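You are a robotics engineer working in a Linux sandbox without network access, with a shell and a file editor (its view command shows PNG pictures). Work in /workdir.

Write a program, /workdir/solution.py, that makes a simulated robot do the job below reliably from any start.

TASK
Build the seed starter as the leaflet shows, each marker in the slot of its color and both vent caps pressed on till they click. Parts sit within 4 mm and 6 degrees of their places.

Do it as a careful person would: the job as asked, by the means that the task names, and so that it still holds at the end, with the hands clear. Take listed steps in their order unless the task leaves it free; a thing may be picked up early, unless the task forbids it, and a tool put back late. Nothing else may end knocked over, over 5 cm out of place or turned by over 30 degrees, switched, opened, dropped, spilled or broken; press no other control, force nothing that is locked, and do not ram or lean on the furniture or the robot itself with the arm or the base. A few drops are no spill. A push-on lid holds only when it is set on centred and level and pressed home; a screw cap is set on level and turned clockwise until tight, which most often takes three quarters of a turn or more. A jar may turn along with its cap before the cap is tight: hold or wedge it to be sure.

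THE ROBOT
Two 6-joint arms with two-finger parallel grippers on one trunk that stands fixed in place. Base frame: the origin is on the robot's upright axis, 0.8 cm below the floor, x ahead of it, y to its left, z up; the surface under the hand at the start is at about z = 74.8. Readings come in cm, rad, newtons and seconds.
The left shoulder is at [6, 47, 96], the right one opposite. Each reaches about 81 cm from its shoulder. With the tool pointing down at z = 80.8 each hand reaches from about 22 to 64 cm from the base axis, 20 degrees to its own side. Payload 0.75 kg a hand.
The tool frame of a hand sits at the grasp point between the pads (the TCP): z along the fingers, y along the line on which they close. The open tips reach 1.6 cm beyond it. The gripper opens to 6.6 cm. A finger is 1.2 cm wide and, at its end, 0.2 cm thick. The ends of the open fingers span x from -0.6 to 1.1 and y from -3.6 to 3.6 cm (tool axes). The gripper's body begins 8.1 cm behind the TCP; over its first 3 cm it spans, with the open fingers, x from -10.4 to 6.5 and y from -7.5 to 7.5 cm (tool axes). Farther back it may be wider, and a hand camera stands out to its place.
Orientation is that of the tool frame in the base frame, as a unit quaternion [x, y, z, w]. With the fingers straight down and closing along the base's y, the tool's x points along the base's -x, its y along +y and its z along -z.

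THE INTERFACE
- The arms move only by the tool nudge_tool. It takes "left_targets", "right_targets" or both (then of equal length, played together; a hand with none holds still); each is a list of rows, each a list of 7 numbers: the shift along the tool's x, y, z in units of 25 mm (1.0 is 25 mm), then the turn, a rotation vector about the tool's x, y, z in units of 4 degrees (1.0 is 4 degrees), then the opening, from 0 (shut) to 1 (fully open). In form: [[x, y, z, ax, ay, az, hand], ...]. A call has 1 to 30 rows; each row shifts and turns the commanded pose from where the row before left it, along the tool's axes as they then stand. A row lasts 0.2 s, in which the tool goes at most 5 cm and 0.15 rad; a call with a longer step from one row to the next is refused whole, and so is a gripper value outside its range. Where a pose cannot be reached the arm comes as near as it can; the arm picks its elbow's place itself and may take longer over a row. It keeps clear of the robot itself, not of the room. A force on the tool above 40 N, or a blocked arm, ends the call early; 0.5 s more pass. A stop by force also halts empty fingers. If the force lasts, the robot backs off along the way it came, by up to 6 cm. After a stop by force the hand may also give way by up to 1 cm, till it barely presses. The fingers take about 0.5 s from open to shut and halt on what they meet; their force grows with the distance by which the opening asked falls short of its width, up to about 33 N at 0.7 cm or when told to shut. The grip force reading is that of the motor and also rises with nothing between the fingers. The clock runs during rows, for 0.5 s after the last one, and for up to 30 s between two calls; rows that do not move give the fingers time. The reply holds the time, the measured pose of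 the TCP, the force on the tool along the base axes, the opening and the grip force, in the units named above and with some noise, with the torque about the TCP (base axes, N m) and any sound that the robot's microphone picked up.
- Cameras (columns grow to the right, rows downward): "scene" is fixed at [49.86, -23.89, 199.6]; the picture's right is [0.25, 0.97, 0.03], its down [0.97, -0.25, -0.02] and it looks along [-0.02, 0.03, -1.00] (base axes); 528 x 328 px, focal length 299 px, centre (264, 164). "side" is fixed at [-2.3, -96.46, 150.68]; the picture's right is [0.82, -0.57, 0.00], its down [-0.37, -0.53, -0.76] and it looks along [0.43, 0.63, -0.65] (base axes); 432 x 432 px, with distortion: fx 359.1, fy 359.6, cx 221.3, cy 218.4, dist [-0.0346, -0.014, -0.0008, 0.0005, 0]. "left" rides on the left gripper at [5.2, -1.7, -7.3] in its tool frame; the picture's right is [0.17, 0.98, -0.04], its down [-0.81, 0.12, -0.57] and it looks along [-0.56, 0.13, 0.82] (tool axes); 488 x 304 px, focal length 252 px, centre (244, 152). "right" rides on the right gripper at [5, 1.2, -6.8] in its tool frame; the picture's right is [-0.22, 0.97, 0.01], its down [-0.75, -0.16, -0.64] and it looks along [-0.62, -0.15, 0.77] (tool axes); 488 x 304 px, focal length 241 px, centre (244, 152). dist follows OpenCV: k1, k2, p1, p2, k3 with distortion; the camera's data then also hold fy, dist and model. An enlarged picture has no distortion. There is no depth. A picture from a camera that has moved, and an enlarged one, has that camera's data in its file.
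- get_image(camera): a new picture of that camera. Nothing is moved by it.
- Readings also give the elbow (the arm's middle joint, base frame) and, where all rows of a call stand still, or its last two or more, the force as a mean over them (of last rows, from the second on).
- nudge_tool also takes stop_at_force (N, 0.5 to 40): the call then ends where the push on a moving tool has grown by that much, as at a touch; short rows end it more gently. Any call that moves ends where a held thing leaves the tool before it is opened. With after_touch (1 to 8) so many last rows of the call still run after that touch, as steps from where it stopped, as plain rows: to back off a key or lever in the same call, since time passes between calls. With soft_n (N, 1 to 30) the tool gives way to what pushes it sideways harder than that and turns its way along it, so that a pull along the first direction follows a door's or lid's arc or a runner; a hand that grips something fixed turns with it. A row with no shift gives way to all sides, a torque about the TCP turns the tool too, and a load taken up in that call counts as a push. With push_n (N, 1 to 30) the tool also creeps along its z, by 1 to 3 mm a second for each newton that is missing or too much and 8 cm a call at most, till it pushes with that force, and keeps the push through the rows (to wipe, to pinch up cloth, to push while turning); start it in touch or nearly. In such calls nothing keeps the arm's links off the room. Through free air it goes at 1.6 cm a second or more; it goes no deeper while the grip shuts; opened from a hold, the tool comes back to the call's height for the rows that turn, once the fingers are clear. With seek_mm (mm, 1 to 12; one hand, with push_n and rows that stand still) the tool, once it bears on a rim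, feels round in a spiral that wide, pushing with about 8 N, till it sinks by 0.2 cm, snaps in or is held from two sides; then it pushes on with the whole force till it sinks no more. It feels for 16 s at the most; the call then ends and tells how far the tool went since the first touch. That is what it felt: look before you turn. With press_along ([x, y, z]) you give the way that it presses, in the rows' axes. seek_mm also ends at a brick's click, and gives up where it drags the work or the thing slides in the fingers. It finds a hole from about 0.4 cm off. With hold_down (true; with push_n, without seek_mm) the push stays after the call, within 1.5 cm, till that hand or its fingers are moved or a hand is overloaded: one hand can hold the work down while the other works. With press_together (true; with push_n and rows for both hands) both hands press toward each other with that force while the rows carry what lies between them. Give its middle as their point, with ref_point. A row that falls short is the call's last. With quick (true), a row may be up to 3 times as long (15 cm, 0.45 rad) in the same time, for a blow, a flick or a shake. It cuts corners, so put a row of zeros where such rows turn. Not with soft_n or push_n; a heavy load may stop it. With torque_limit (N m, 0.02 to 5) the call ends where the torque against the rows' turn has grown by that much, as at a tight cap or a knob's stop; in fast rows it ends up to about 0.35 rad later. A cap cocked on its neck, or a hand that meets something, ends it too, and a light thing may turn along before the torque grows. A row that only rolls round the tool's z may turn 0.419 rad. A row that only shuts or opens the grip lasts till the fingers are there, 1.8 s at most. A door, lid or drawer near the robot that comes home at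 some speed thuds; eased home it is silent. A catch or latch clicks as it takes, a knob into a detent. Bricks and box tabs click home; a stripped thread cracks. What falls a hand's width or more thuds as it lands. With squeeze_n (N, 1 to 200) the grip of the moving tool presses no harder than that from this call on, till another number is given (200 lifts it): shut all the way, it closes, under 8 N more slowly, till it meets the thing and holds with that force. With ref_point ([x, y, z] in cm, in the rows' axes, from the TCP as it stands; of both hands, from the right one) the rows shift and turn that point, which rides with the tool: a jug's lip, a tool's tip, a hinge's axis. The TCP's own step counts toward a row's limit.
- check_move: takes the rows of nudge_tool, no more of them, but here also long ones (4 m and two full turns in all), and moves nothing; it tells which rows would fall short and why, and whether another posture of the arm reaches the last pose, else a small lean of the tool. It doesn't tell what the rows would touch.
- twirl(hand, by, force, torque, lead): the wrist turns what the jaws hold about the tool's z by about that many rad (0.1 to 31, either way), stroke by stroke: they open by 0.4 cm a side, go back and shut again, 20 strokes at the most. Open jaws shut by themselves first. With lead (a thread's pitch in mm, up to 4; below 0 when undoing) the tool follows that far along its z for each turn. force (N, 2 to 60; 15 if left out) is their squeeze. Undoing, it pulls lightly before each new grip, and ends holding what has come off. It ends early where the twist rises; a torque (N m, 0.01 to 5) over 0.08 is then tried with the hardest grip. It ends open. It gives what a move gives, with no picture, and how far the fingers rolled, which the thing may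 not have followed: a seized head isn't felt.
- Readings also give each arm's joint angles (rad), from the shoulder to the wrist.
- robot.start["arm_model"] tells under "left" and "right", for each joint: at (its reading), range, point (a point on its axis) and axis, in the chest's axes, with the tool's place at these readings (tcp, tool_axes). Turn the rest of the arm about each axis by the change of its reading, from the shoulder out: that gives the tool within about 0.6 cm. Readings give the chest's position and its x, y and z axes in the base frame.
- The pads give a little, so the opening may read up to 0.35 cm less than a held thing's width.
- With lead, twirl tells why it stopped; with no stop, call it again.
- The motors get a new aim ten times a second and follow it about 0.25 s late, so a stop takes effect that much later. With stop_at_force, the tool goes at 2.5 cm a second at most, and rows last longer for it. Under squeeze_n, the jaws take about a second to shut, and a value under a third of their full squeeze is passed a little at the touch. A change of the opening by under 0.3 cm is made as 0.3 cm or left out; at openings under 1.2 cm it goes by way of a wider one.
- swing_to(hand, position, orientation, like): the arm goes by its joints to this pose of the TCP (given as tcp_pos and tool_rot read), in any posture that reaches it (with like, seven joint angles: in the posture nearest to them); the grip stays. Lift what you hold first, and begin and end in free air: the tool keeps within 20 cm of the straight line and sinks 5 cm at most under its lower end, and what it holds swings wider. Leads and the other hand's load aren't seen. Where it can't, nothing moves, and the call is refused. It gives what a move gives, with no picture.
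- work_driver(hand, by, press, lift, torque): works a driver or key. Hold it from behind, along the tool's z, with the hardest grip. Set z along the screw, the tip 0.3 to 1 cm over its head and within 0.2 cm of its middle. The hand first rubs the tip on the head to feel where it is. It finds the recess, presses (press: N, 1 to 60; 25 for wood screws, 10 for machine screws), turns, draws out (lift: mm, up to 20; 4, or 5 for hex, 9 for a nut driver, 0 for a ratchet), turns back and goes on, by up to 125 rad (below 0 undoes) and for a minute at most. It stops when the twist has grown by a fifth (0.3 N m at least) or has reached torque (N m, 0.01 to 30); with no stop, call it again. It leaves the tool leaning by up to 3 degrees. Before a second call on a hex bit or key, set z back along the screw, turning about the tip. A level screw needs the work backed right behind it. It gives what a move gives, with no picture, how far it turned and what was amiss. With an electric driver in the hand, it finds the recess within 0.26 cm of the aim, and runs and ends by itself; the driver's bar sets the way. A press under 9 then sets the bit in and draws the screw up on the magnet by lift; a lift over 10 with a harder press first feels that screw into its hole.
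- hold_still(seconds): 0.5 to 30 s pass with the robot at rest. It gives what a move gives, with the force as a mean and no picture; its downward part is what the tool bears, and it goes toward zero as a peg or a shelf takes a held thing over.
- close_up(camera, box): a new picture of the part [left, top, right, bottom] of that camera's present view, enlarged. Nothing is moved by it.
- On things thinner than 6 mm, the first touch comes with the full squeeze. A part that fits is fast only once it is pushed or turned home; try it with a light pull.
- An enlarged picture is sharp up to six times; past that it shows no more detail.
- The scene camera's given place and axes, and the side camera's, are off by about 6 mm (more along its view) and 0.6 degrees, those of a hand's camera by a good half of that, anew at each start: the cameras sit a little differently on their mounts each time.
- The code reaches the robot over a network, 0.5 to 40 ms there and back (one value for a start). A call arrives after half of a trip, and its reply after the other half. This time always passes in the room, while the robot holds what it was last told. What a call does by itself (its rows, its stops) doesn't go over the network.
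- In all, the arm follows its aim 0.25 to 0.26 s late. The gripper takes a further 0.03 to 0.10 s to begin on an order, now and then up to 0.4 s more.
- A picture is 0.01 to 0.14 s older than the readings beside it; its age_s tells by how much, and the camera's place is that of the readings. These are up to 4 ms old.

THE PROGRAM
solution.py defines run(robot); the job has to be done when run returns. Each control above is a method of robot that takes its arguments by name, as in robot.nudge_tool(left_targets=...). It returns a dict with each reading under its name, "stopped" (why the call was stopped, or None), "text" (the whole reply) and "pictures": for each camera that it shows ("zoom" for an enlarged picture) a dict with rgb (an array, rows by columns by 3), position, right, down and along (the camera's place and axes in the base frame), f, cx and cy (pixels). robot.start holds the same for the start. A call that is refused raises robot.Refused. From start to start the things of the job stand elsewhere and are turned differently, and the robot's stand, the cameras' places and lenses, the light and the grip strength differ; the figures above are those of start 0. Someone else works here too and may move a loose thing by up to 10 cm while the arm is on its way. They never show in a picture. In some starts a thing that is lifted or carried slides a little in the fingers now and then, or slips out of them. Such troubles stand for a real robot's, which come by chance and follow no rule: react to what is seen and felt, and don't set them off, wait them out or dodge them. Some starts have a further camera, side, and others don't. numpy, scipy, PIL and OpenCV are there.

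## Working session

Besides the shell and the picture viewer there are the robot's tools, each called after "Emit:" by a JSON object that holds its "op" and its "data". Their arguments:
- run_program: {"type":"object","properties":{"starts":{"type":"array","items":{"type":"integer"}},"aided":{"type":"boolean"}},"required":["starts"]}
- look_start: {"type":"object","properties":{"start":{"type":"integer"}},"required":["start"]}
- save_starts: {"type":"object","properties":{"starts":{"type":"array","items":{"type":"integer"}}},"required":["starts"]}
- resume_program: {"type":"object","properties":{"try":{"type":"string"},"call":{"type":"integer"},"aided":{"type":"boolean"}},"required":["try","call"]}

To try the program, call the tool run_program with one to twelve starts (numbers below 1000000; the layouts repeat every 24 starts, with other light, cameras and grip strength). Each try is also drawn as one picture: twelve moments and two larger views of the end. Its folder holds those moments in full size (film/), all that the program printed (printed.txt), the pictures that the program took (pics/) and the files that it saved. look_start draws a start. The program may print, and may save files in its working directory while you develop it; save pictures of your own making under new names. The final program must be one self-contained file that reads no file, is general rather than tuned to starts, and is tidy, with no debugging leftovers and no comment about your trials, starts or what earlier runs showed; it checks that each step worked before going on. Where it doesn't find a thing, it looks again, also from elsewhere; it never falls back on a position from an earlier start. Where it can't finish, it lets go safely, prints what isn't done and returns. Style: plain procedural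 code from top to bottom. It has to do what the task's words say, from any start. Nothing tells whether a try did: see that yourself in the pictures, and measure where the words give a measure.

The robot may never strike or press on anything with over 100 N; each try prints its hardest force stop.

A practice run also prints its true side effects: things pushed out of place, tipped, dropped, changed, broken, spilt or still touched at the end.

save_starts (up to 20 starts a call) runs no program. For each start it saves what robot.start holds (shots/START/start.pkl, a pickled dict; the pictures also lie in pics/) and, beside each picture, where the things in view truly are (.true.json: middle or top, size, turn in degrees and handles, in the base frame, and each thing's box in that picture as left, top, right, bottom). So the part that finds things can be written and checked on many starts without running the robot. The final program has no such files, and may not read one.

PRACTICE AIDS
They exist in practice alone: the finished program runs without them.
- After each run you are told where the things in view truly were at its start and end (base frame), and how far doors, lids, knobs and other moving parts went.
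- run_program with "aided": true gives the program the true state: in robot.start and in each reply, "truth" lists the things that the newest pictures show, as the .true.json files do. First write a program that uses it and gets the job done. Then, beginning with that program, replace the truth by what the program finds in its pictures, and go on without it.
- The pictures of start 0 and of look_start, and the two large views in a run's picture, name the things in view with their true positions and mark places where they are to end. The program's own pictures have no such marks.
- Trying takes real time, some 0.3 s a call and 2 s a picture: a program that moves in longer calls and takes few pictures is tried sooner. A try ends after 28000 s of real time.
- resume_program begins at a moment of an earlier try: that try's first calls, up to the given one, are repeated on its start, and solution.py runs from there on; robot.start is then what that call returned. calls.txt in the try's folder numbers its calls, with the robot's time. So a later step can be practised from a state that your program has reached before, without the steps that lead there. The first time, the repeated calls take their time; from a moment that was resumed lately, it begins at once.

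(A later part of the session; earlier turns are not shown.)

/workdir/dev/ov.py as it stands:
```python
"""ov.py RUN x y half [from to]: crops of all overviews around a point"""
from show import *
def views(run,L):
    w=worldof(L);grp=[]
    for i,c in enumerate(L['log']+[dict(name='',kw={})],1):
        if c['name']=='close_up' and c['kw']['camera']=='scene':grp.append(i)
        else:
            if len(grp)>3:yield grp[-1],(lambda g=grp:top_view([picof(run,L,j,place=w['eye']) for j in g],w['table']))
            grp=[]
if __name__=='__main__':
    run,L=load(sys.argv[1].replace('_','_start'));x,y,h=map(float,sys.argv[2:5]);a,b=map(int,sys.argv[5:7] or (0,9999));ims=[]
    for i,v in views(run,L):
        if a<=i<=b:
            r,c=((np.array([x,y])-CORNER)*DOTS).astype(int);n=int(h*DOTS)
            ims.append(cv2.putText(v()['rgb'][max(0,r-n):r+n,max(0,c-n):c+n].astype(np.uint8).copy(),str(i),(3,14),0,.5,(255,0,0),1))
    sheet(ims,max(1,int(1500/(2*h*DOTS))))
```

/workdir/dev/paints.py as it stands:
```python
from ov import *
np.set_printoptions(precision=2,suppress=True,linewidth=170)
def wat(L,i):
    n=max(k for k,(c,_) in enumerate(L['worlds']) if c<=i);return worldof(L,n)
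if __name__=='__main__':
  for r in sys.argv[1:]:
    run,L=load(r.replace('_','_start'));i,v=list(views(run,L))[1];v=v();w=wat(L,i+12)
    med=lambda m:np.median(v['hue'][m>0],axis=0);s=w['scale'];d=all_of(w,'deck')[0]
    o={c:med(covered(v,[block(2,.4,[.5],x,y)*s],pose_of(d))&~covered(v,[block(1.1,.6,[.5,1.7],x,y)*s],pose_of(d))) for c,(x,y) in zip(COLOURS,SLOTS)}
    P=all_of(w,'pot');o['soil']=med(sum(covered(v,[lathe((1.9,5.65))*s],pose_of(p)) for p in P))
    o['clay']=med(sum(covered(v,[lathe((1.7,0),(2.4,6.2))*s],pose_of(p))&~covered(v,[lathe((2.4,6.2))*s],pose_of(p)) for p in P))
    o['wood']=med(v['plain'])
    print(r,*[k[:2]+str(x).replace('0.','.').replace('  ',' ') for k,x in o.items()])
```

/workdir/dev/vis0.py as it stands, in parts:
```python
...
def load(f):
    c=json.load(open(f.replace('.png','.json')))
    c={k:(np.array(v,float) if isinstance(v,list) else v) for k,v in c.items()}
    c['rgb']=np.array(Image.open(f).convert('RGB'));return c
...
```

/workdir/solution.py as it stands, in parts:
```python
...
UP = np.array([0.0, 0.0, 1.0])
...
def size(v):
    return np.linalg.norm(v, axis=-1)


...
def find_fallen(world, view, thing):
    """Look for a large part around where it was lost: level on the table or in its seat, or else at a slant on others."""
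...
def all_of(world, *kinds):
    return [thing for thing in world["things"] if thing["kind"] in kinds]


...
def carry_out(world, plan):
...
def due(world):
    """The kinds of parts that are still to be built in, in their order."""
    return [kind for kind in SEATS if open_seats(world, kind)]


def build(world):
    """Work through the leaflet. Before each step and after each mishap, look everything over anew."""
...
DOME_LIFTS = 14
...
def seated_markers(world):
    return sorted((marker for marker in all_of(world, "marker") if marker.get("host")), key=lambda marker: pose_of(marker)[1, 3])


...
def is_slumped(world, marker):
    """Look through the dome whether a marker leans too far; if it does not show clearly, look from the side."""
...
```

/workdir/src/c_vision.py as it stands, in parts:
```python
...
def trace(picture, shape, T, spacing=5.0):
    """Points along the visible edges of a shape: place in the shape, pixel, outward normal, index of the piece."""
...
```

Emit:
{"op": "run_program", "data": {"starts": [146,147,148,149,150,151]}}

```text
start 146: the program ran to its end; ended at 1460 s after 1105 calls; force stops 0; side effects: none; picture: runs/098_start146/film.png
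truly, at the start (base frame, cm): water reservoir middle [44.3, -9.4, 76.0], turned -110.0 degrees; deck leg middle [37.9, -52.7, 77.0], turned 111.0 degrees; deck leg middle [31.4, -1.4, 77.0], turned -83.0 degrees; deck leg middle [26.9, -25.6, 77.0], turned -137.0 degrees; deck leg middle [35.9, -26.1, 77.0], turned -24.0 degrees; pot deck middle [66.0, 20.7, 75.8], turned 1.0 degrees; sown pot middle [40.2, 8.8, 77.5], turned -101.0 degrees; tomato marker middle [32.7, -42.6, 78.0], turned -105.0 degrees; sown pot middle [35.1, 30.2, 77.5], turned 158.0 degrees; squash marker middle [35.7, -31.3, 78.0], turned -105.0 degrees; sown pot middle [31.7, 17.2, 77.5], turned -30.0 degrees; basil marker middle [30.5, -50.0, 78.0], turned -105.0 degrees; sown pot middle [61.4, -16.8, 77.5], turned 52.0 degrees; carrot marker middle [34.7, -35.0, 78.0], turned -105.0 degrees; sown pot middle [31.3, 6.8, 77.5], turned 161.0 degrees; radish marker middle [31.5, -46.3, 78.0], turned -103.0 degrees
truly, at the end (base frame, cm): water reservoir middle [43.3, -7.6, 76.0], turned -87.0 degrees; deck leg middle [39.5, 2.3, 77.4], turned 133.0 degrees; deck leg middle [46.2, 2.6, 77.4], turned -149.0 degrees; deck leg middle [47.1, -17.4, 77.4], turned -61.0 degrees; deck leg middle [40.5, -17.7, 77.4], turned 11.0 degrees; pot deck middle [43.4, -7.5, 79.9], turned -87.0 degrees; sown pot middle [47.2, -13.5, 77.9], turned -114.0 degrees; tomato marker middle [49.8, -0.8, 81.8], turned 92.0 degrees; sown pot middle [39.9, -1.5, 77.9], turned 156.0 degrees; squash marker middle [50.1, -7.1, 81.8], turned -86.0 degrees; sown pot middle [46.5, -1.0, 77.9], turned -60.0 degrees; basil marker middle [50.3, -13.4, 81.8], turned -88.0 degrees; sown pot middle [40.3, -13.9, 77.9], turned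 51.0 degrees; carrot marker middle [36.4, -1.5, 81.7], turned -87.0 degrees; sown pot middle [46.8, -7.3, 77.9], turned 119.0 degrees; radish marker middle [36.7, -7.8, 81.8], turned -90.0 degrees
The seed starter is built.

start 147: the program ran to its end; ended at 4323 s after 4684 calls; force stops 0; side effects: none; picture: runs/098_start147/film.png
truly, at the start (base frame, cm): water reservoir middle [44.9, -0.3, 75.5], turned -88.0 degrees; deck leg middle [64.9, 1.1, 76.6], turned 59.0 degrees; deck leg middle [36.6, -28.3, 76.6], turned -8.0 degrees; deck leg middle [38.9, -18.1, 76.6], turned 126.0 degrees; deck leg middle [56.4, -34.1, 76.6], turned -105.0 degrees; pot deck middle [47.9, 32.6, 75.3], turned -84.0 degrees; sown pot middle [29.7, 5.2, 77.1], turned 78.0 degrees; tomato marker middle [49.1, -33.6, 77.6], turned -99.0 degrees; sown pot middle [32.7, 19.1, 77.1], turned -87.0 degrees; squash marker middle [51.0, -21.1, 77.6], turned -99.0 degrees; sown pot middle [25.8, 38.5, 77.1], turned 17.0 degrees; basil marker middle [47.6, -41.9, 77.6], turned -99.0 degrees; sown pot middle [60.2, 15.5, 77.1], turned 73.0 degrees; carrot marker middle [50.4, -25.2, 77.6], turned -99.0 degrees; sown pot middle [26.5, 27.7, 77.1], turned -105.0 degrees; radish marker middle [48.2, -37.8, 77.6], turned -99.0 degrees
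truly, at the end (base frame, cm): water reservoir middle [42.3, -0.3, 75.5], turned -109.0 degrees; deck leg middle [49.3, 8.9, 77.0], turned -12.0 degrees; deck leg middle [42.4, 11.2, 77.0], turned 135.0 degrees; deck leg middle [35.4, -9.4, 77.0], turned 135.0 degrees; deck leg middle [42.3, -11.7, 77.0], turned -64.0 degrees; pot deck middle [42.4, -0.2, 79.7], turned -109.0 degrees; sown pot middle [43.7, -7.8, 77.5], turned 80.0 degrees; tomato marker middle [51.3, 4.0, 81.7], turned 71.0 degrees; sown pot middle [36.8, -5.6, 77.5], turned -79.0 degrees; squash marker middle [49.0, -2.5, 81.7], turned -109.0 degrees; sown pot middle [41.4, 7.6, 77.5], turned 44.0 degrees; basil marker middle [46.8, -8.9, 81.7], turned -109.0 degrees; sown pot middle [45.9, -1.4, 77.5], turned 70.0 degrees; carrot marker middle [38.0, 8.6, 81.7], turned -109.0 degrees; sown pot middle [48.1, 5.0, 77.5], turned -153.0 degrees; radish marker middle [35.8, 2.1, 81.7], turned -109.0 degrees
Not done: 1 x dome not built in

start 148: the program ran to its end; ended at 1947 s after 1407 calls; force stops 0; side effects: none; picture: runs/098_start148/film.png
truly, at the start (base frame, cm): water reservoir middle [57.5, 1.1, 76.4], turned 16.0 degrees; deck leg middle [51.9, -28.4, 77.5], turned -155.0 degrees; deck leg middle [38.4, -20.6, 77.5], turned -106.0 degrees; deck leg middle [36.9, 5.2, 77.5], turned -89.0 degrees; deck leg middle [55.6, -32.1, 77.5], turned -21.0 degrees; pot deck middle [56.6, 48.1, 76.2], turned -179.0 degrees; sown pot middle [27.8, 49.6, 78.0], turned 53.0 degrees; tomato marker middle [43.9, -23.2, 78.5], turned -73.0 degrees; sown pot middle [32.5, 15.4, 78.0], turned 167.0 degrees; squash marker middle [40.3, -11.2, 78.5], turned -73.0 degrees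; sown pot middle [40.1, 34.4, 78.0], turned -162.0 degrees; basil marker middle [42.7, -19.2, 78.5], turned -73.0 degrees; sown pot middle [31.7, 34.1, 78.0], turned -58.0 degrees; carrot marker middle [41.5, -15.2, 78.5], turned -73.0 degrees; sown pot middle [52.3, 19.9, 78.0], turned -97.0 degrees; radish marker middle [46.2, -31.2, 78.5], turned -73.0 degrees
truly, at the end (base frame, cm): water reservoir middle [41.5, 3.2, 76.4], turned 24.0 degrees; deck leg middle [30.2, 2.1, 77.9], turned -134.0 degrees; deck leg middle [33.1, -4.4, 77.9], turned -111.0 degrees; deck leg middle [49.8, 10.9, 77.9], turned -53.0 degrees; deck leg middle [52.8, 4.4, 77.9], turned -13.0 degrees; pot deck middle [41.5, 3.4, 80.6], turned -156.0 degrees; sown pot middle [40.1, 6.8, 78.4], turned -3.0 degrees; tomato marker middle [50.6, -0.4, 82.6], turned -157.0 degrees; sown pot middle [49.2, 2.8, 78.4], turned 133.0 degrees; squash marker middle [44.5, -3.1, 82.6], turned -156.0 degrees; sown pot middle [33.8, 3.8, 78.4], turned -165.0 degrees; basil marker middle [38.3, -5.9, 82.6], turned -157.0 degrees; sown pot middle [46.2, 9.5, 78.4], turned -63.0 degrees; carrot marker middle [44.8, 12.7, 82.6], turned 25.0 degrees; sown pot middle [36.8, -2.7, 78.4], turned -116.0 degrees; radish marker middle [38.6, 9.9, 82.6], turned -156.0 degrees
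The seed starter is built.

start 149: the program ran to its end; ended at 3963 s after 3715 calls; force stops 0; side effects: none; picture: runs/098_start149/film.png
truly, at the start (base frame, cm): water reservoir middle [55.4, 5.5, 75.7], turned 171.0 degrees; deck leg middle [36.2, -2.2, 76.8], turned -118.0 degrees; deck leg middle [46.0, -32.6, 76.8], turned -29.0 degrees; deck leg middle [59.1, -7.7, 76.8], turned 10.0 degrees; deck leg middle [43.8, -39.0, 76.8], turned 162.0 degrees; pot deck middle [53.0, 37.2, 75.6], turned -63.0 degrees; sown pot middle [29.2, 19.3, 77.2], turned -125.0 degrees; tomato marker middle [47.7, -22.2, 77.7], turned -75.0 degrees; sown pot middle [34.3, 9.7, 77.2], turned 69.0 degrees; squash marker middle [44.6, -10.8, 77.7], turned -75.0 degrees; sown pot middle [25.5, 31.9, 77.2], turned 93.0 degrees; basil marker middle [49.5, -29.8, 77.7], turned -75.0 degrees; sown pot middle [39.9, 22.9, 77.2], turned -38.0 degrees; carrot marker middle [45.6, -14.6, 77.7], turned -75.0 degrees; sown pot middle [36.9, 34.3, 77.2], turned -94.0 degrees; radish marker middle [48.5, -26.0, 77.7], turned -75.0 degrees
truly, at the end (base frame, cm): water reservoir middle [40.5, 1.4, 75.7], turned -154.0 degrees; deck leg middle [51.1, 2.8, 77.1], turned -108.0 degrees; deck leg middle [33.0, -6.2, 77.1], turned -19.0 degrees; deck leg middle [48.1, 8.9, 77.1], turned 35.0 degrees; deck leg middle [30.0, -0.1, 77.1], turned 178.0 degrees; pot deck middle [40.6, 1.4, 79.7], turned 26.0 degrees; sown pot middle [42.1, -1.4, 77.6], turned -127.0 degrees; tomato marker middle [31.8, 4.7, 81.5], turned -154.0 degrees; sown pot middle [47.8, 1.2, 77.6], turned 72.0 degrees; squash marker middle [37.6, 7.5, 81.5], turned -151.0 degrees; sown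 pot middle [39.1, 4.5, 77.6], turned 71.0 degrees; basil marker middle [43.3, 10.3, 81.5], turned -151.0 degrees; sown pot middle [36.4, -4.3, 77.6], turned -55.0 degrees; carrot marker middle [37.8, -7.4, 81.5], turned -153.0 degrees; sown pot middle [44.8, 7.4, 77.6], turned -97.0 degrees; radish marker middle [43.6, -4.6, 81.5], turned -158.0 degrees
The seed starter is built.

start 150: the program ran to its end; ended at 1701 s after 1269 calls; force stops 0; side effects: none; picture: runs/098_start150/film.png
truly, at the start (base frame, cm): water reservoir middle [47.6, 4.3, 75.7], turned -110.0 degrees; deck leg middle [38.1, -28.9, 76.8], turned -152.0 degrees; deck leg middle [59.9, -4.3, 76.8], turned 46.0 degrees; deck leg middle [26.1, -26.5, 76.8], turned 68.0 degrees; deck leg middle [25.2, -17.4, 76.8], turned 34.0 degrees; pot deck middle [71.4, 37.3, 75.5], turned 178.0 degrees; sown pot middle [37.4, 20.5, 77.3], turned 75.0 degrees; tomato marker middle [31.0, -28.6, 77.9], turned -108.0 degrees; sown pot middle [54.2, 24.6, 77.3], turned -5.0 degrees; squash marker middle [35.0, -16.1, 77.9], turned -108.0 degrees; sown pot middle [47.1, 36.3, 77.3], turned -115.0 degrees; basil marker middle [28.0, -36.8, 77.9], turned -108.0 degrees; sown pot middle [46.1, 26.4, 77.3], turned -90.0 degrees; carrot marker middle [33.6, -20.3, 77.9], turned -108.0 degrees; sown pot middle [49.8, 51.5, 77.3], turned 66.0 degrees; radish marker middle [29.3, -32.7, 77.9], turned -108.0 degrees
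truly, at the end (base frame, cm): water reservoir middle [42.0, 2.2, 75.7], turned -116.0 degrees; deck leg middle [33.6, -6.1, 77.2], turned -106.0 degrees; deck leg middle [43.7, 14.0, 77.2], turned 72.0 degrees; deck leg middle [40.4, -9.5, 77.2], turned 73.0 degrees; deck leg middle [50.4, 10.7, 77.2], turned 37.0 degrees; pot deck middle [42.0, 2.3, 80.0], turned 64.0 degrees; sown pot middle [41.8, 10.4, 77.8], turned 64.0 degrees; tomato marker middle [32.1, -0.8, 82.1], turned -113.0 degrees; sown pot middle [45.4, 0.5, 77.8], turned -17.0 degrees; squash marker middle [35.2, 5.7, 82.1], turned -117.0 degrees; sown pot middle [38.7, 4.1, 77.8], turned -125.0 degrees; basil marker middle [38.4, 12.0, 82.1], turned -115.0 degrees; sown pot middle [35.5, -2.3, 77.8], turned -129.0 degrees; carrot marker middle [45.5, -7.4, 82.1], turned -114.0 degrees; sown pot middle [48.5, 7.1, 77.8], turned 72.0 degrees; radish marker middle [48.7, -1.1, 82.1], turned -116.0 degrees
The seed starter is built.

start 151: the program ran to its end; ended at 1580 s after 1120 calls; force stops 0; side effects: none; picture: runs/098_start151/film.png
truly, at the start (base frame, cm): water reservoir middle [52.9, 4.1, 74.8], turned -90.0 degrees; deck leg middle [39.4, -19.2, 76.0], turned 117.0 degrees; deck leg middle [36.0, 5.1, 76.0], turned -166.0 degrees; deck leg middle [55.8, -36.5, 76.0], turned 68.0 degrees; deck leg middle [55.9, -22.7, 76.0], turned -45.0 degrees; pot deck middle [63.4, 39.0, 74.6], turned 94.0 degrees; sown pot middle [38.4, 12.5, 76.5], turned 94.0 degrees; tomato marker middle [44.3, -27.3, 77.0], turned -98.0 degrees; sown pot middle [42.0, 44.2, 76.5], turned -40.0 degrees; squash marker middle [45.9, -14.7, 77.0], turned -98.0 degrees; sown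 pot middle [32.5, 46.8, 76.5], turned 127.0 degrees; basil marker middle [42.8, -35.7, 77.0], turned -98.0 degrees; sown pot middle [45.2, 22.0, 76.5], turned -147.0 degrees; carrot marker middle [45.4, -18.9, 77.0], turned -98.0 degrees; sown pot middle [68.9, 11.7, 76.5], turned 131.0 degrees; radish marker middle [43.4, -31.5, 77.0], turned -98.0 degrees
truly, at the end (base frame, cm): water reservoir middle [39.6, 2.5, 74.8], turned -92.0 degrees; deck leg middle [35.7, -8.3, 76.4], turned 116.0 degrees; deck leg middle [42.9, -8.5, 76.4], turned -137.0 degrees; deck leg middle [43.5, 13.3, 76.4], turned 151.0 degrees; deck leg middle [36.2, 13.5, 76.4], turned 12.0 degrees; pot deck middle [39.5, 2.6, 79.1], turned 88.0 degrees; sown pot middle [43.2, 2.4, 76.9], turned 97.0 degrees; tomato marker middle [32.1, -4.0, 81.1], turned -92.0 degrees; sown pot middle [36.0, 9.6, 76.9], turned -56.0 degrees; squash marker middle [32.3, 2.8, 81.1], turned -90.0 degrees; sown pot middle [35.9, 2.6, 76.9], turned 154.0 degrees; basil marker middle [32.4, 9.6, 81.1], turned -94.0 degrees; sown pot middle [35.5, -4.3, 76.9], turned -155.0 degrees; carrot marker middle [46.7, -4.4, 81.1], turned -93.0 degrees; sown pot middle [42.9, -4.4, 76.9], turned 134.0 degrees; radish marker middle [46.7, 2.5, 81.1], turned -91.0 degrees
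The seed starter is built.
```

```bash
cd /workdir; ./cy 098 | sed -E 's/( U){12}/ U12/g' | cut -c1-900; V=1 python3 dev/cyc.py 098_147 | grep 'dome w4' | sed -n '2p' | sed 's/UP\]/\n/g' | head -12 | cut -c1-220
```

```text
098_146: pushes 7 dome down dome> pushes 4 dome in bU lu pU yU oU rU END 1105 1725s
098_147: dome down felt dome> pushes 5 dome U in place! dome U12 place! pushes 9 dome U U U U in lS dome> pushes 10 dome U U U in place! dome U U in lS dome> pushes 8 dome U U U in lu bS dome> pushes 12 dome U U U U place! pushes 3 dome U12 place! pushes 10 dome U U U in place! dome U in place! dome U in place! dome U U U in place! dome U U U U U U U U U in place! dome PICK! dome PICK! dome PICK! END 4684 6309s
098_148: PICK! dome> dome down dome> pushes 2 dome dome PICK! dome U U U U U U U in lU yU rU bU pU oU END 1407 2315s
098_149: dome felt felt down dome> pushes 12 dome U U U U in ou pS dome> pushes 14 dome U U U U U U U U U U in oS dome> pushes 9 dome U U in oS dome> pushes 11 dome U U U in oU pS dome> pushes 10 dome U in oS dome> pushes 7 dome U in ou pu bU rU yU lS dome> pushes 10 dome in oU pU bU rU yU lU72 END 3715 5119s
098_150: dome felt felt felt down dome> pushes 10 dome U U U U in oU pU rU bU60 yU lu END 1269 2134s
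098_151: PICK! dome down dome> pushes 6 dome in oU rU pU yU bU lU END 1120 1788s
 1166 dome w4.35 [11 -3 1 -4 3 107] [14 3 2 -2 2 106] [-12 -4 0 -5 14 98] 
 [1 -2 -6 -5 -3 126] [2 1 -6 -4 -4 109] [-1 -4 -7 -5 -2 108] [7 -11 -2 -7 -4 100] 
 [1 6 0 -3 -1 108] [0 6 -2 -3 -1 91] 
 [9 -1 1 -5 -4 128] [1 -10 1 -8 -1 124] [6 -2 2 -5 -2 101] [-3 10 2 -2 2 86] 
 [5 1 1 -3 -3 121] [-1 -9 0 -6 -1 121] [-1 -10 0 -7 -1 113] [-4 -15 3 -13 4 85] 
 [2 6 -5 2 -1 126] [6 -6 -5 -3 -2 126] [3 -9 -3 -3 -1 119] [1 -13 0 -6 2 100] 
 [-3 -5 -1 -6 -2 112] [-3 -5 -1 -6 -1 112] [-3 -8 -2 -6 -1 109] [-5 -12 -3 -7 0 104] 
 [0 -12 1 -9 -3 122] [-1 -18 3 -11 -2 101] 
 [-18 -26 -1 -10 1 111] [-18 -35 -3 -12 4 88] 
 [-3 2 1 2 -1 111] [-5 -1 1 1 -1 109] [-6 -2 1 0 -1 110] [-10 -7 0 -1 1 106] [0 -2 -2 2 -2 59] [7 -12 -2 -3 -6 50] [7 -14 -3 -4 -6 48] [11 -13 -4 -4 -9 44] [13 -2 -4 -2 -7 50] [5 -12 -4 -5 -5 52] 
 [2 -5 5 -1 -5 129] [-9 -12 5 -9 -1 94] 
 [1 4 0 2 -1 120] [0 1 2 1 -3 116] [6 12 -1 4 -5 73] [10 16 2 4 -6 70] [12 21 6 6 -6 69] [8 16 6 5 -3 69] [-3 0 6 1 2 70] 
```

```bash
cd /workdir && grep -A9 'lean dropped' runs/098_start147/trace.txt | grep -E ' confirm [0-9.]+ \[|SURVEY|place' | cut -c1-70 | tr -s ' ' | tr '\n' '|' | cut -c1-1800; echo; grep -B3 'PICK FAILED' runs/098_start1{47,48,51}/trace.txt -h | cut -c1-90; grep -E 'SURVEY' runs/098_start147/trace.txt | tail -9 | tr '\n' '|'; python3 dev/show.py 098_147 $(grep -A4 'lean dropped' runs/098_start147/trace.txt | grep -o 'fit#[0-9]* confirm' | tail -2 | head -1 | tr -dc '0-9') $(grep -B1 'PICK FAILED' runs/098_start147/trace.txt | grep -o 'fit#[0-9]*' | tail -1 | tr -dc '0-9') p4684
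```

```text
1149 confirm 0.83 [0.18 0.05 0.58] 0.03|1151 confirm 0.71 [0.1 -0.07 0.52] 0.02|1153 confirm 0.83 [0.23 0.03 0.5] 0.03|1153 place FAILED|1164 SURVEY 20 dome z4.9 t0.00|1854 confirm 0.77 [0.18 0.1 0.1] 0.02|1854 place ok|2294 confirm 0.82 [0.28 0.04 0.51] 0.03|2296 confirm 0.75 [0.19 -0.08 0.45] 0.02|2296 place FAILED|2307 SURVEY 20 dome(43,1) dome z4.2 t0.01|2417 confirm 0.80 [-0.15 -0.1 0.12] 0.02|2417 place ok|2782 confirm 0.84 [-0.08 -0.19 0.18] 0.01|2782 place ok|4003 confirm 0.80 [-0.38 -0.05 0.47] 0.03|4005 confirm 0.75 [-0.31 0.04 0.44] 0.02|4007 confirm 0.79 [-0.45 -0.07 0.43] 0.03|4007 place FAILED|4018 SURVEY 20 reservoir(42,-0) leg(42,11) leg(42,-12) leg(35,-9) leg(|4128 confirm 0.80 [-0.32 -0.15 0.48] 0.03|4130 confirm 0.74 [-0.24 -0.07 0.44] 0.02|4132 confirm 0.81 [-0.39 -0.18 0.44] 0.03|4132 place FAILED|4143 SURVEY 20 dome(42,1) dome z4.9 t0.05|4235 confirm 0.82 [-0.17 -0.03 0.49] 0.03|4237 confirm 0.72 [-0.08 0.06 0.39] 0.02|4239 confirm 0.82 [-0.23 -0.01 0.43] 0.03|4239 place FAILED|4250 SURVEY 20 dome z4.9 t0.00|4320 confirm 0.74 [-0.16 0.08 0.34] 0.02|4320 place FAILED|4331 SURVEY 20 dome z4.9 t0.00|4635 confirm 0.79 [-0.19 0. 0.38] 0.03|4637 confirm 0.71 [-0.1 0.14 0.31] 0.03|4637 place FAILED|4648 SURVEY 20 dome(43,1) dome z4.1 t0.01|

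4650 PICK dome left [43. 1.] lean 0.25 w 4.35 to 0
4652     fit#7030 spot 0.37 92 [0.04 0.28 0.73] [1.4 2.9 1.4]
4652     fit#7031 spot 0.48 101 [0.45 0.26 0.73] [1.3 1.3 -0.4]
4652  PICK FAILED width 6.11
--
4665 PICK dome left [43. 1.] lean 0.25 w 4.35 to 0
4667     fit#7034 spot 0.37 91 [0.07 0.26 0.81] [1.3 2.9 1.2]
4667     fit#7035 spot 0.25 51 [0.18 0.58 0.45] [1.7 0.6 1.7]
4667  PICK FAILED width 6.11
--
4680 PICK dome left [43. 1.] lean 0.25 w 4.35 to 0
4682     fit#7038 spot 0.36 89 [0.05 0.28 0.78] [1.4 3. 1.3]
4682     fit#7039 spot 0.53 110 [0.02 0.33 0.72] [1.5 2.5 0.8]
4682  PICK FAILED width 6.11
--
89 PICK pot left [53. 20.] lean 0.13 w 4.88 to None
91     fit#72 spot 0.04 5 [0.51 -1.54 0.] [0. 0. 0.]
91     fit#73 spot 0.04 5 [0.51 -1.54 0.] [0. 0. 0.]
91  PICK FAILED width 6.60
--
1134 PICK dome left [45. 27.] lean 0.13 w 4.28 to 0
1136     fit#1255 spot 0.37 91 [0.2 0.12 -0.37] [-2.4 0.4 -0.8]
1136     fit#1256 spot 0.53 103 [0.38 -0.13 -0.14] [-3. -0.6 -2.1]
1136  PICK FAILED width 6.04
--
71 PICK pot left [38. 12.] lean 0.13 w 4.96 to None
73     fit#66 spot 0.15 18 [0.01 0.3 -0.02] [0.1 -0. -0.]
73     fit#67 spot 0.15 18 [0.01 0.3 -0.02] [0.1 -0. -0.]
73  PICK FAILED width 6.61
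3224 SURVEY 20|3647 SURVEY 20|4018 SURVEY 20 reservoir(42,-0) leg(42,11) leg(42,-12) leg(35,-9) leg(49,9) deck(42,-0) pot(36,-5) pot(45,-1) pot(48,5) pot(41,8) pot(38,1) pot(43,-8) red(51,4) orange(37,9) yellow(49,-3) lime(46,-9) pink(35,2) blue(33,-4) dome z4.9 t0.00|4143 SURVEY 20 dome(42,1) dome z4.9 t0.05|4250 SURVEY 20 dome z4.9 t0.00|4331 SURVEY 20 dome z4.9 t0.00|4648 SURVEY 20 dome(43,1) dome z4.1 t0.01|4663 SURVEY 20 dome z4.0 t0.01|4678 SURVEY 20 dome z4.1 t0.01|
```

View /workdir/pics/a.png

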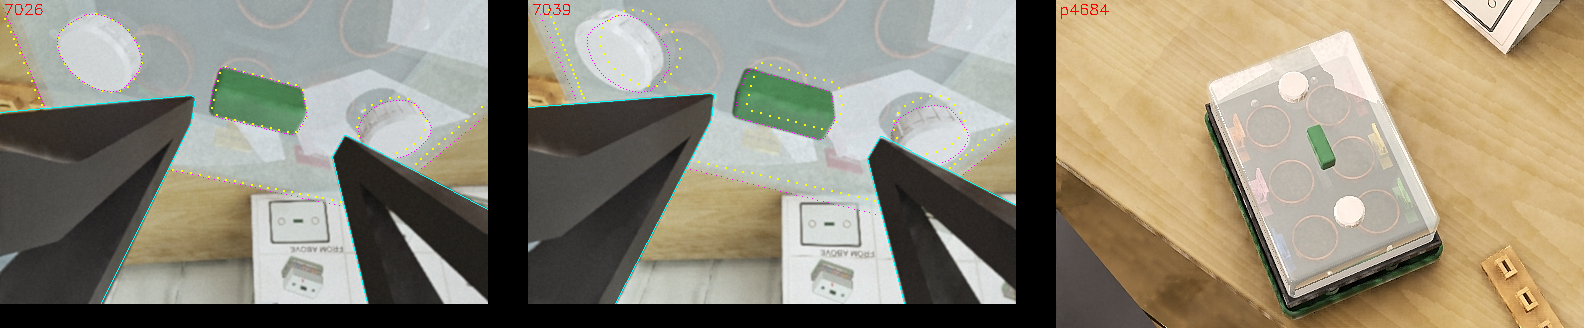

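```bash
cd /workdir && V=1 python3 dev/cyc.py 098_147 | grep 'drop@' | sed 's/.*UP\]//; s/^ [0-9]* dome w4.35//' | cut -c1-330; grep -E 'seated|felt' runs/098_start147/trace.txt | tail -2; python3 - <<'E'
import glob,os,collections
B=collections.defaultdict(list)
for d in glob.glob('runs/0*'):B[d[5:8]].append(d)
for b,v in sorted(B.items()):
    if len(v)>6:
        print(b,len(v),[ (open(d+'/trace.txt').read().split('END real ')[-1].split()[0] if os.path.exists(d+'/trace.txt') else '-') for d in v])
E
tail -qn1 runs/098_*/trace.txt | tr '\n' '|'
```

```text
 [0 2 2 3 -3 127] [-1 2 1 2 -1 103] [2 4 2 4 -2 90] [-2 -1 1 2 0 90] [0 2 1 3 -1 63] [1 -1 1 2 -1 61] [5 -16 0 -4 -3 48] [5 -14 -2 -10 -6 46] [6 -17 -3 -14 -7 41] [6 -16 -3 -12 -7 40] [5 -18 -4 -12 -7 40] [4 -18 -4 -11 -8 39] [3 -20 -5 -12 -8 39] drop@0 place!
 [-16 -15 -4 -2 4 125] [1 4 -2 4 -3 121] [10 11 0 6 -9 122] [13 13 -2 7 -10 107] [13 12 -1 8 -8 108] [5 2 0 4 -4 80] [-13 -21 1 0 0 61] [-10 -15 0 1 -1 57] [-6 -13 -1 2 -3 50] [4 0 -3 8 -7 43] [7 2 -2 9 -11 41] [11 2 -3 7 -13 38] [13 6 -3 9 -15 37] [14 5 -2 9 -17 37] [20 6 -4 8 -21 28] drop@0 lS
 [0 1 0 1 -2 126] [3 4 -1 2 -3 100] [2 4 -1 2 -3 91] [0 0 -1 1 -3 84] [4 6 -1 3 -4 62] [12 -11 -3 -3 -8 43] [10 -10 -2 -10 -8 39] [11 -8 -1 -11 -8 40] [11 -9 -1 -11 -8 40] [9 -12 -2 -12 -7 39] [7 -14 -2 -13 -6 36] [7 -18 -2 -15 -6 36] drop@0 place!
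 [1 -1 3 -1 1 121] [0 -2 2 -2 3 121] [-3 -8 1 -4 5 117] [5 5 -2 -2 3 76] [6 4 -1 -2 2 75] [4 1 -3 -3 4 75] [2 -1 -2 -4 5 62] [-1 -3 -2 -5 7 48] [-3 -6 -2 -5 8 48] [-9 -12 -4 -7 12 42] [-16 -14 -4 -7 16 32] [-17 -9 -1 -8 24 27] drop@0 lS
 [2 -2 -2 -4 -3 103] [2 -3 -3 -3 -3 93] [3 -2 -3 -4 -4 89] [5 2 -3 -2 -4 82] [7 4 -5 0 -5 68] [10 7 -5 0 -6 68] [3 3 -5 -1 -5 42] [0 6 -6 11 -7 22] drop@0 lu bS
 [-7 -5 2 0 -3 105] [-4 0 1 2 -4 104] [-2 3 1 2 -4 104] [1 6 -1 3 -5 94] [-27 -10 1 -3 6 57] [-28 -6 2 -2 6 52] [-23 -4 0 -1 4 51] [-21 2 -1 1 4 49] [-23 8 -3 14 8 35] [-23 8 -4 14 9 35] [-23 9 -3 14 9 35] [-23 11 -3 14 9 33] [-22 11 -4 14 10 33] drop@0 place!
 [-3 -3 4 0 4 124] [9 9 2 4 -1 121] [10 10 2 3 -1 112] [2 -1 2 1 2 73] [0 -3 2 1 1 64] [-2 4 0 4 2 49] [3 3 -3 10 1 47] [4 5 -4 10 0 46] [-13 4 -6 17 8 35] [-14 3 -5 16 8 36] [-15 2 -7 15 9 32] drop@0 place!
 [-4 -5 0 -4 2 99] [-4 -3 0 -2 1 97] [0 1 0 -1 0 98] [-1 -1 -3 -2 -1 74] [-4 0 -4 -1 0 58] [-4 0 -4 -1 0 57] [1 9 -4 2 -2 58] [1 13 -6 3 -2 53] [2 19 -6 6 -2 50] [0 17 -11 12 7 33] [2 18 -11 14 9 31] drop@0 place!
 [-12 -6 4 -4 9 51] [-10 -3 4 -1 7 46] [-16 8 3 13 14 26] drop@0 place!
 [-2 -7 1 0 3 123] [4 3 -1 3 -1 118] [3 0 -1 1 1 101] [6 2 -2 3 0 86] [7 3 -2 3 0 75] [3 -1 -3 1 2 49] [-1 14 -6 10 5 36] [-2 14 -5 12 6 36] [0 14 -6 10 5 35] [4 20 -6 13 4 38] [0 27 -8 23 8 23] drop@0 place!
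812    felt [0.91 -0.26 -0.15 -0.01 -0.05 -0.02] [-1. -1. 2.]
813    seated [0.28 -0.02 0. 0. 0. -0.01]
010 12 ['-', '-', '-', '-', '-', '-', '-', '-', '-', '-', '-', '-']
011 12 ['-', '-', '-', '-', '-', '-', '-', '-', '-', '-', '-', '-']
031 12 ['-', '-', '2190', '1324', '2721', '2516', '-', '-', '-', '-', '2650', '2310']
1105 END real 1725 cpu 169|4684 END real 6309 cpu 591|1407 END real 2315 cpu 408|3715 END real 5119 cpu 425|1269 END real 2134 cpu 192|1120 END real 1788 cpu 227|
```

```bash
cd /workdir && ./ed <<'E'
ed('a', '''    arm["width"], arm["joints"] = reply[side + "_width"], reply[side + "_joint angles"]''', '''    arm["width"], arm["joints"], arm["clock"] = reply[side + "_width"], reply[side + "_joint angles"], reply["clock"]''')
ed('d', '''        finds.append(dict(found, count=0.93 * found["count"]))
''', '''        beside = (found["pose"] - rests[-1])[:3, 3]
        inside_the_deck = kind == "dome" and size(beside[:2]) < 3 and beside[2] < -0.2
        if not inside_the_deck:
            finds.append(dict(found, count=0.93 * found["count"]))
''')
ed('i', 'STIFFNESS = np', '# Seconds on the robot\'s clock after which the dome is set on and left on, however the markers stand.\nPATIENCE = 3000\nSTIFFNESS = np',
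'def note_fall(', '''def has_time(world):
    return all(arm["clock"] < PATIENCE for arm in world["arms"])


def note_fall(''',
'world["capped"] and attempt < 3', 'world["capped"] and attempt < 3 and has_time(world)',
'rounds[due(world)[0]] < 10:', 'rounds[due(world)[0]] < (25 if world["capped"] else 10):')
ed('j', '\nDOME_LIFTS = 14', '',
('    for attempt in range(DOME_LIFTS + 1):', '            return slumped\n        world.update'), '''    while not due(world):
        slumped = next((marker for marker in seated_markers(world) if is_slumped(world, marker)), None)
        if not (slumped and slumped.get("in reach") and has_time(world)):
''', '        carry_out(world, plan)\n        build(world)\n', '        carry_out(world, plan)\n        build(world)\n    return None\n')
E
./fin; tail -42 solution.py | head -24; grep -c -E '_say|_name\(|_G\b|open\(' solution.py; python3 - <<'E'
import sys,pickle;sys.path.insert(0,'dev')
from paints import *
run,L=load('098_start147')
print('clock' in L['start'],all('clock' in c['r'] for c in L['log'] if c['name'] in('nudge_tool','swing_to') and 'r' in c),type(L['start']['clock']))
i,v=[x for x in views(run,L) if 4640<x[0]][0];w=wat(L,4649)
import solution as S
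print(S.find_fallen(w,v(),all_of(w,'dome')[0])['pose'][:3,3]-w['table']*UP)
E
grep -n 'take_readings(' solution.py | cut -c1-90; mkdir -p bak/src17; cp src/*.py bak/src17/
```

```text
  2487  16247 127887 solution.py
                shape = mouth_shape(world, marker)[:2] + moved(showing(world, marker), pose(0.6 * UP, (lean, 0, 0)) @ pose(-0.6 * UP))
                shares.append((locate([near], shape, T, (0.15, 0.15, 0.05, 0.005, 0.005, 0.01), 0.4)["share"], abs(lean)))
    return max(shares)[1] > SLUMPED


def finish(world):
    """While a marker of the finished build has slumped, set the dome aside and build it in again. Gives a marker that is still slumped, or None."""
    while not due(world):
        slumped = next((marker for marker in seated_markers(world) if is_slumped(world, marker)), None)
        if not (slumped and slumped.get("in reach") and has_time(world)):
            return slumped
        world.update(capped=True, things=[thing for thing in world["things"] if thing["kind"] != "cap"])
        dome = all_of(world, "dome")[0]
        dome["pose"] = pose_of(dome)
        plan = plan_relay(world, dome, dome["pose"])
        if not plan:
            return slumped
        dome["host"] = None
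        carry_out(world, plan)
        build(world)
    return None


def run(robot):
0
True True <class 'float'>
[42.62  0.34  4.9 ]
115:    take_readings(arm, robot.start)
169:def take_readings(arm, reply):
180:        take_readings(arm, arm["robot"].swing_to(hand=arm["side"], position=T[:3, 3].t
198:        take_readings(arm, reply)
```

```bash
cd /workdir && wc solution.py && python3 -m py_compile solution.py && grep -n "PATIENCE" solution.py && tail -60 solution.py
```

```text
  2487  16247 127887 solution.py
1746:PATIENCE = 3000
2218:    return all(arm["clock"] < PATIENCE for arm in world["arms"])


def set_markers_upright(world):
    """Go round the markers until none has had to be touched."""
    for tries in (4, 2, 0, 0) if world["capped"] else (0,):
        if not any([straighten(world, marker, tries) for marker in seated_markers(world)]):
            break


def is_slumped(world, marker):
    """Look through the dome whether a marker leans too far; if it does not show clearly, look from the side."""
    deck, shares = marker["host"], [(0.6, 0)]
    for inward in (0, 7):
        plan = max(shares)[0] < 0.75 and visit(world, marker, inward, 5.5, 7)
        if plan:
            wide, near = map(unveiled, look(world, plan["arm"], carry(pose_of(marker), 3 * UP)))
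            T = locate_best(wide, pot_rims(world, deck), pose_of(deck), (0.4, 0.4, 0.05, 0.002, 0.002, 0.002), (0, 0.7))["pose"] @ marker["seat"]
            for lean in (-0.11, -0.06, 0, 0.06, 0.11):
                shape = mouth_shape(world, marker)[:2] + moved(showing(world, marker), pose(0.6 * UP, (lean, 0, 0)) @ pose(-0.6 * UP))
                shares.append((locate([near], shape, T, (0.15, 0.15, 0.05, 0.005, 0.005, 0.01), 0.4)["share"], abs(lean)))
    return max(shares)[1] > SLUMPED


def finish(world):
    """While a marker of the finished build has slumped, set the dome aside and build it in again. Gives a marker that is still slumped, or None."""
    while not due(world):
        slumped = next((marker for marker in seated_markers(world) if is_slumped(world, marker)), None)
        if not (slumped and slumped.get("in reach") and has_time(world)):
            return slumped
        world.update(capped=True, things=[thing for thing in world["things"] if thing["kind"] != "cap"])
        dome = all_of(world, "dome")[0]
        dome["pose"] = pose_of(dome)
        plan = plan_relay(world, dome, dome["pose"])
        if not plan:
            return slumped
        dome["host"] = None
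        carry_out(world, plan)
        build(world)
    return None


def run(robot):
    world = {"robot": robot, "arms": [make_arm(robot, side) for side in ("left", "right")],
             "scene": make_picture(robot.start["pictures"]["scene"]), "errors": np.zeros(2 * len(ARM_DOUBT) + len(SCENE_DOUBT)),
             "table": TABLE_GUESS, "room": np.full(MAP_CELLS, TABLE_GUESS + 15, np.float32), "corners": np.zeros((0, 3)),
             "scale": 1.0, "things": [], "racked": list(COLOURS), "vacant": [], "dropped": set(), "paints": {}, "capped": False}
    slumped = None
    try:
        if get_bearings(world):
            build(world)
            slumped = finish(world)
    except robot.Refused as refusal:
        print("A call was refused:", refusal)
    for arm in world["arms"]:
        put_back(world, arm)
        park(world, arm)
    faults = [f"{len(open_seats(world, kind))} x {kind} not built in" for kind in due(world)]
    if slumped:
        faults.append(f"the {slumped['colour']} marker leans too far")
    print("Not done: " + ", ".join(faults) if faults else "The seed starter is built.")
```

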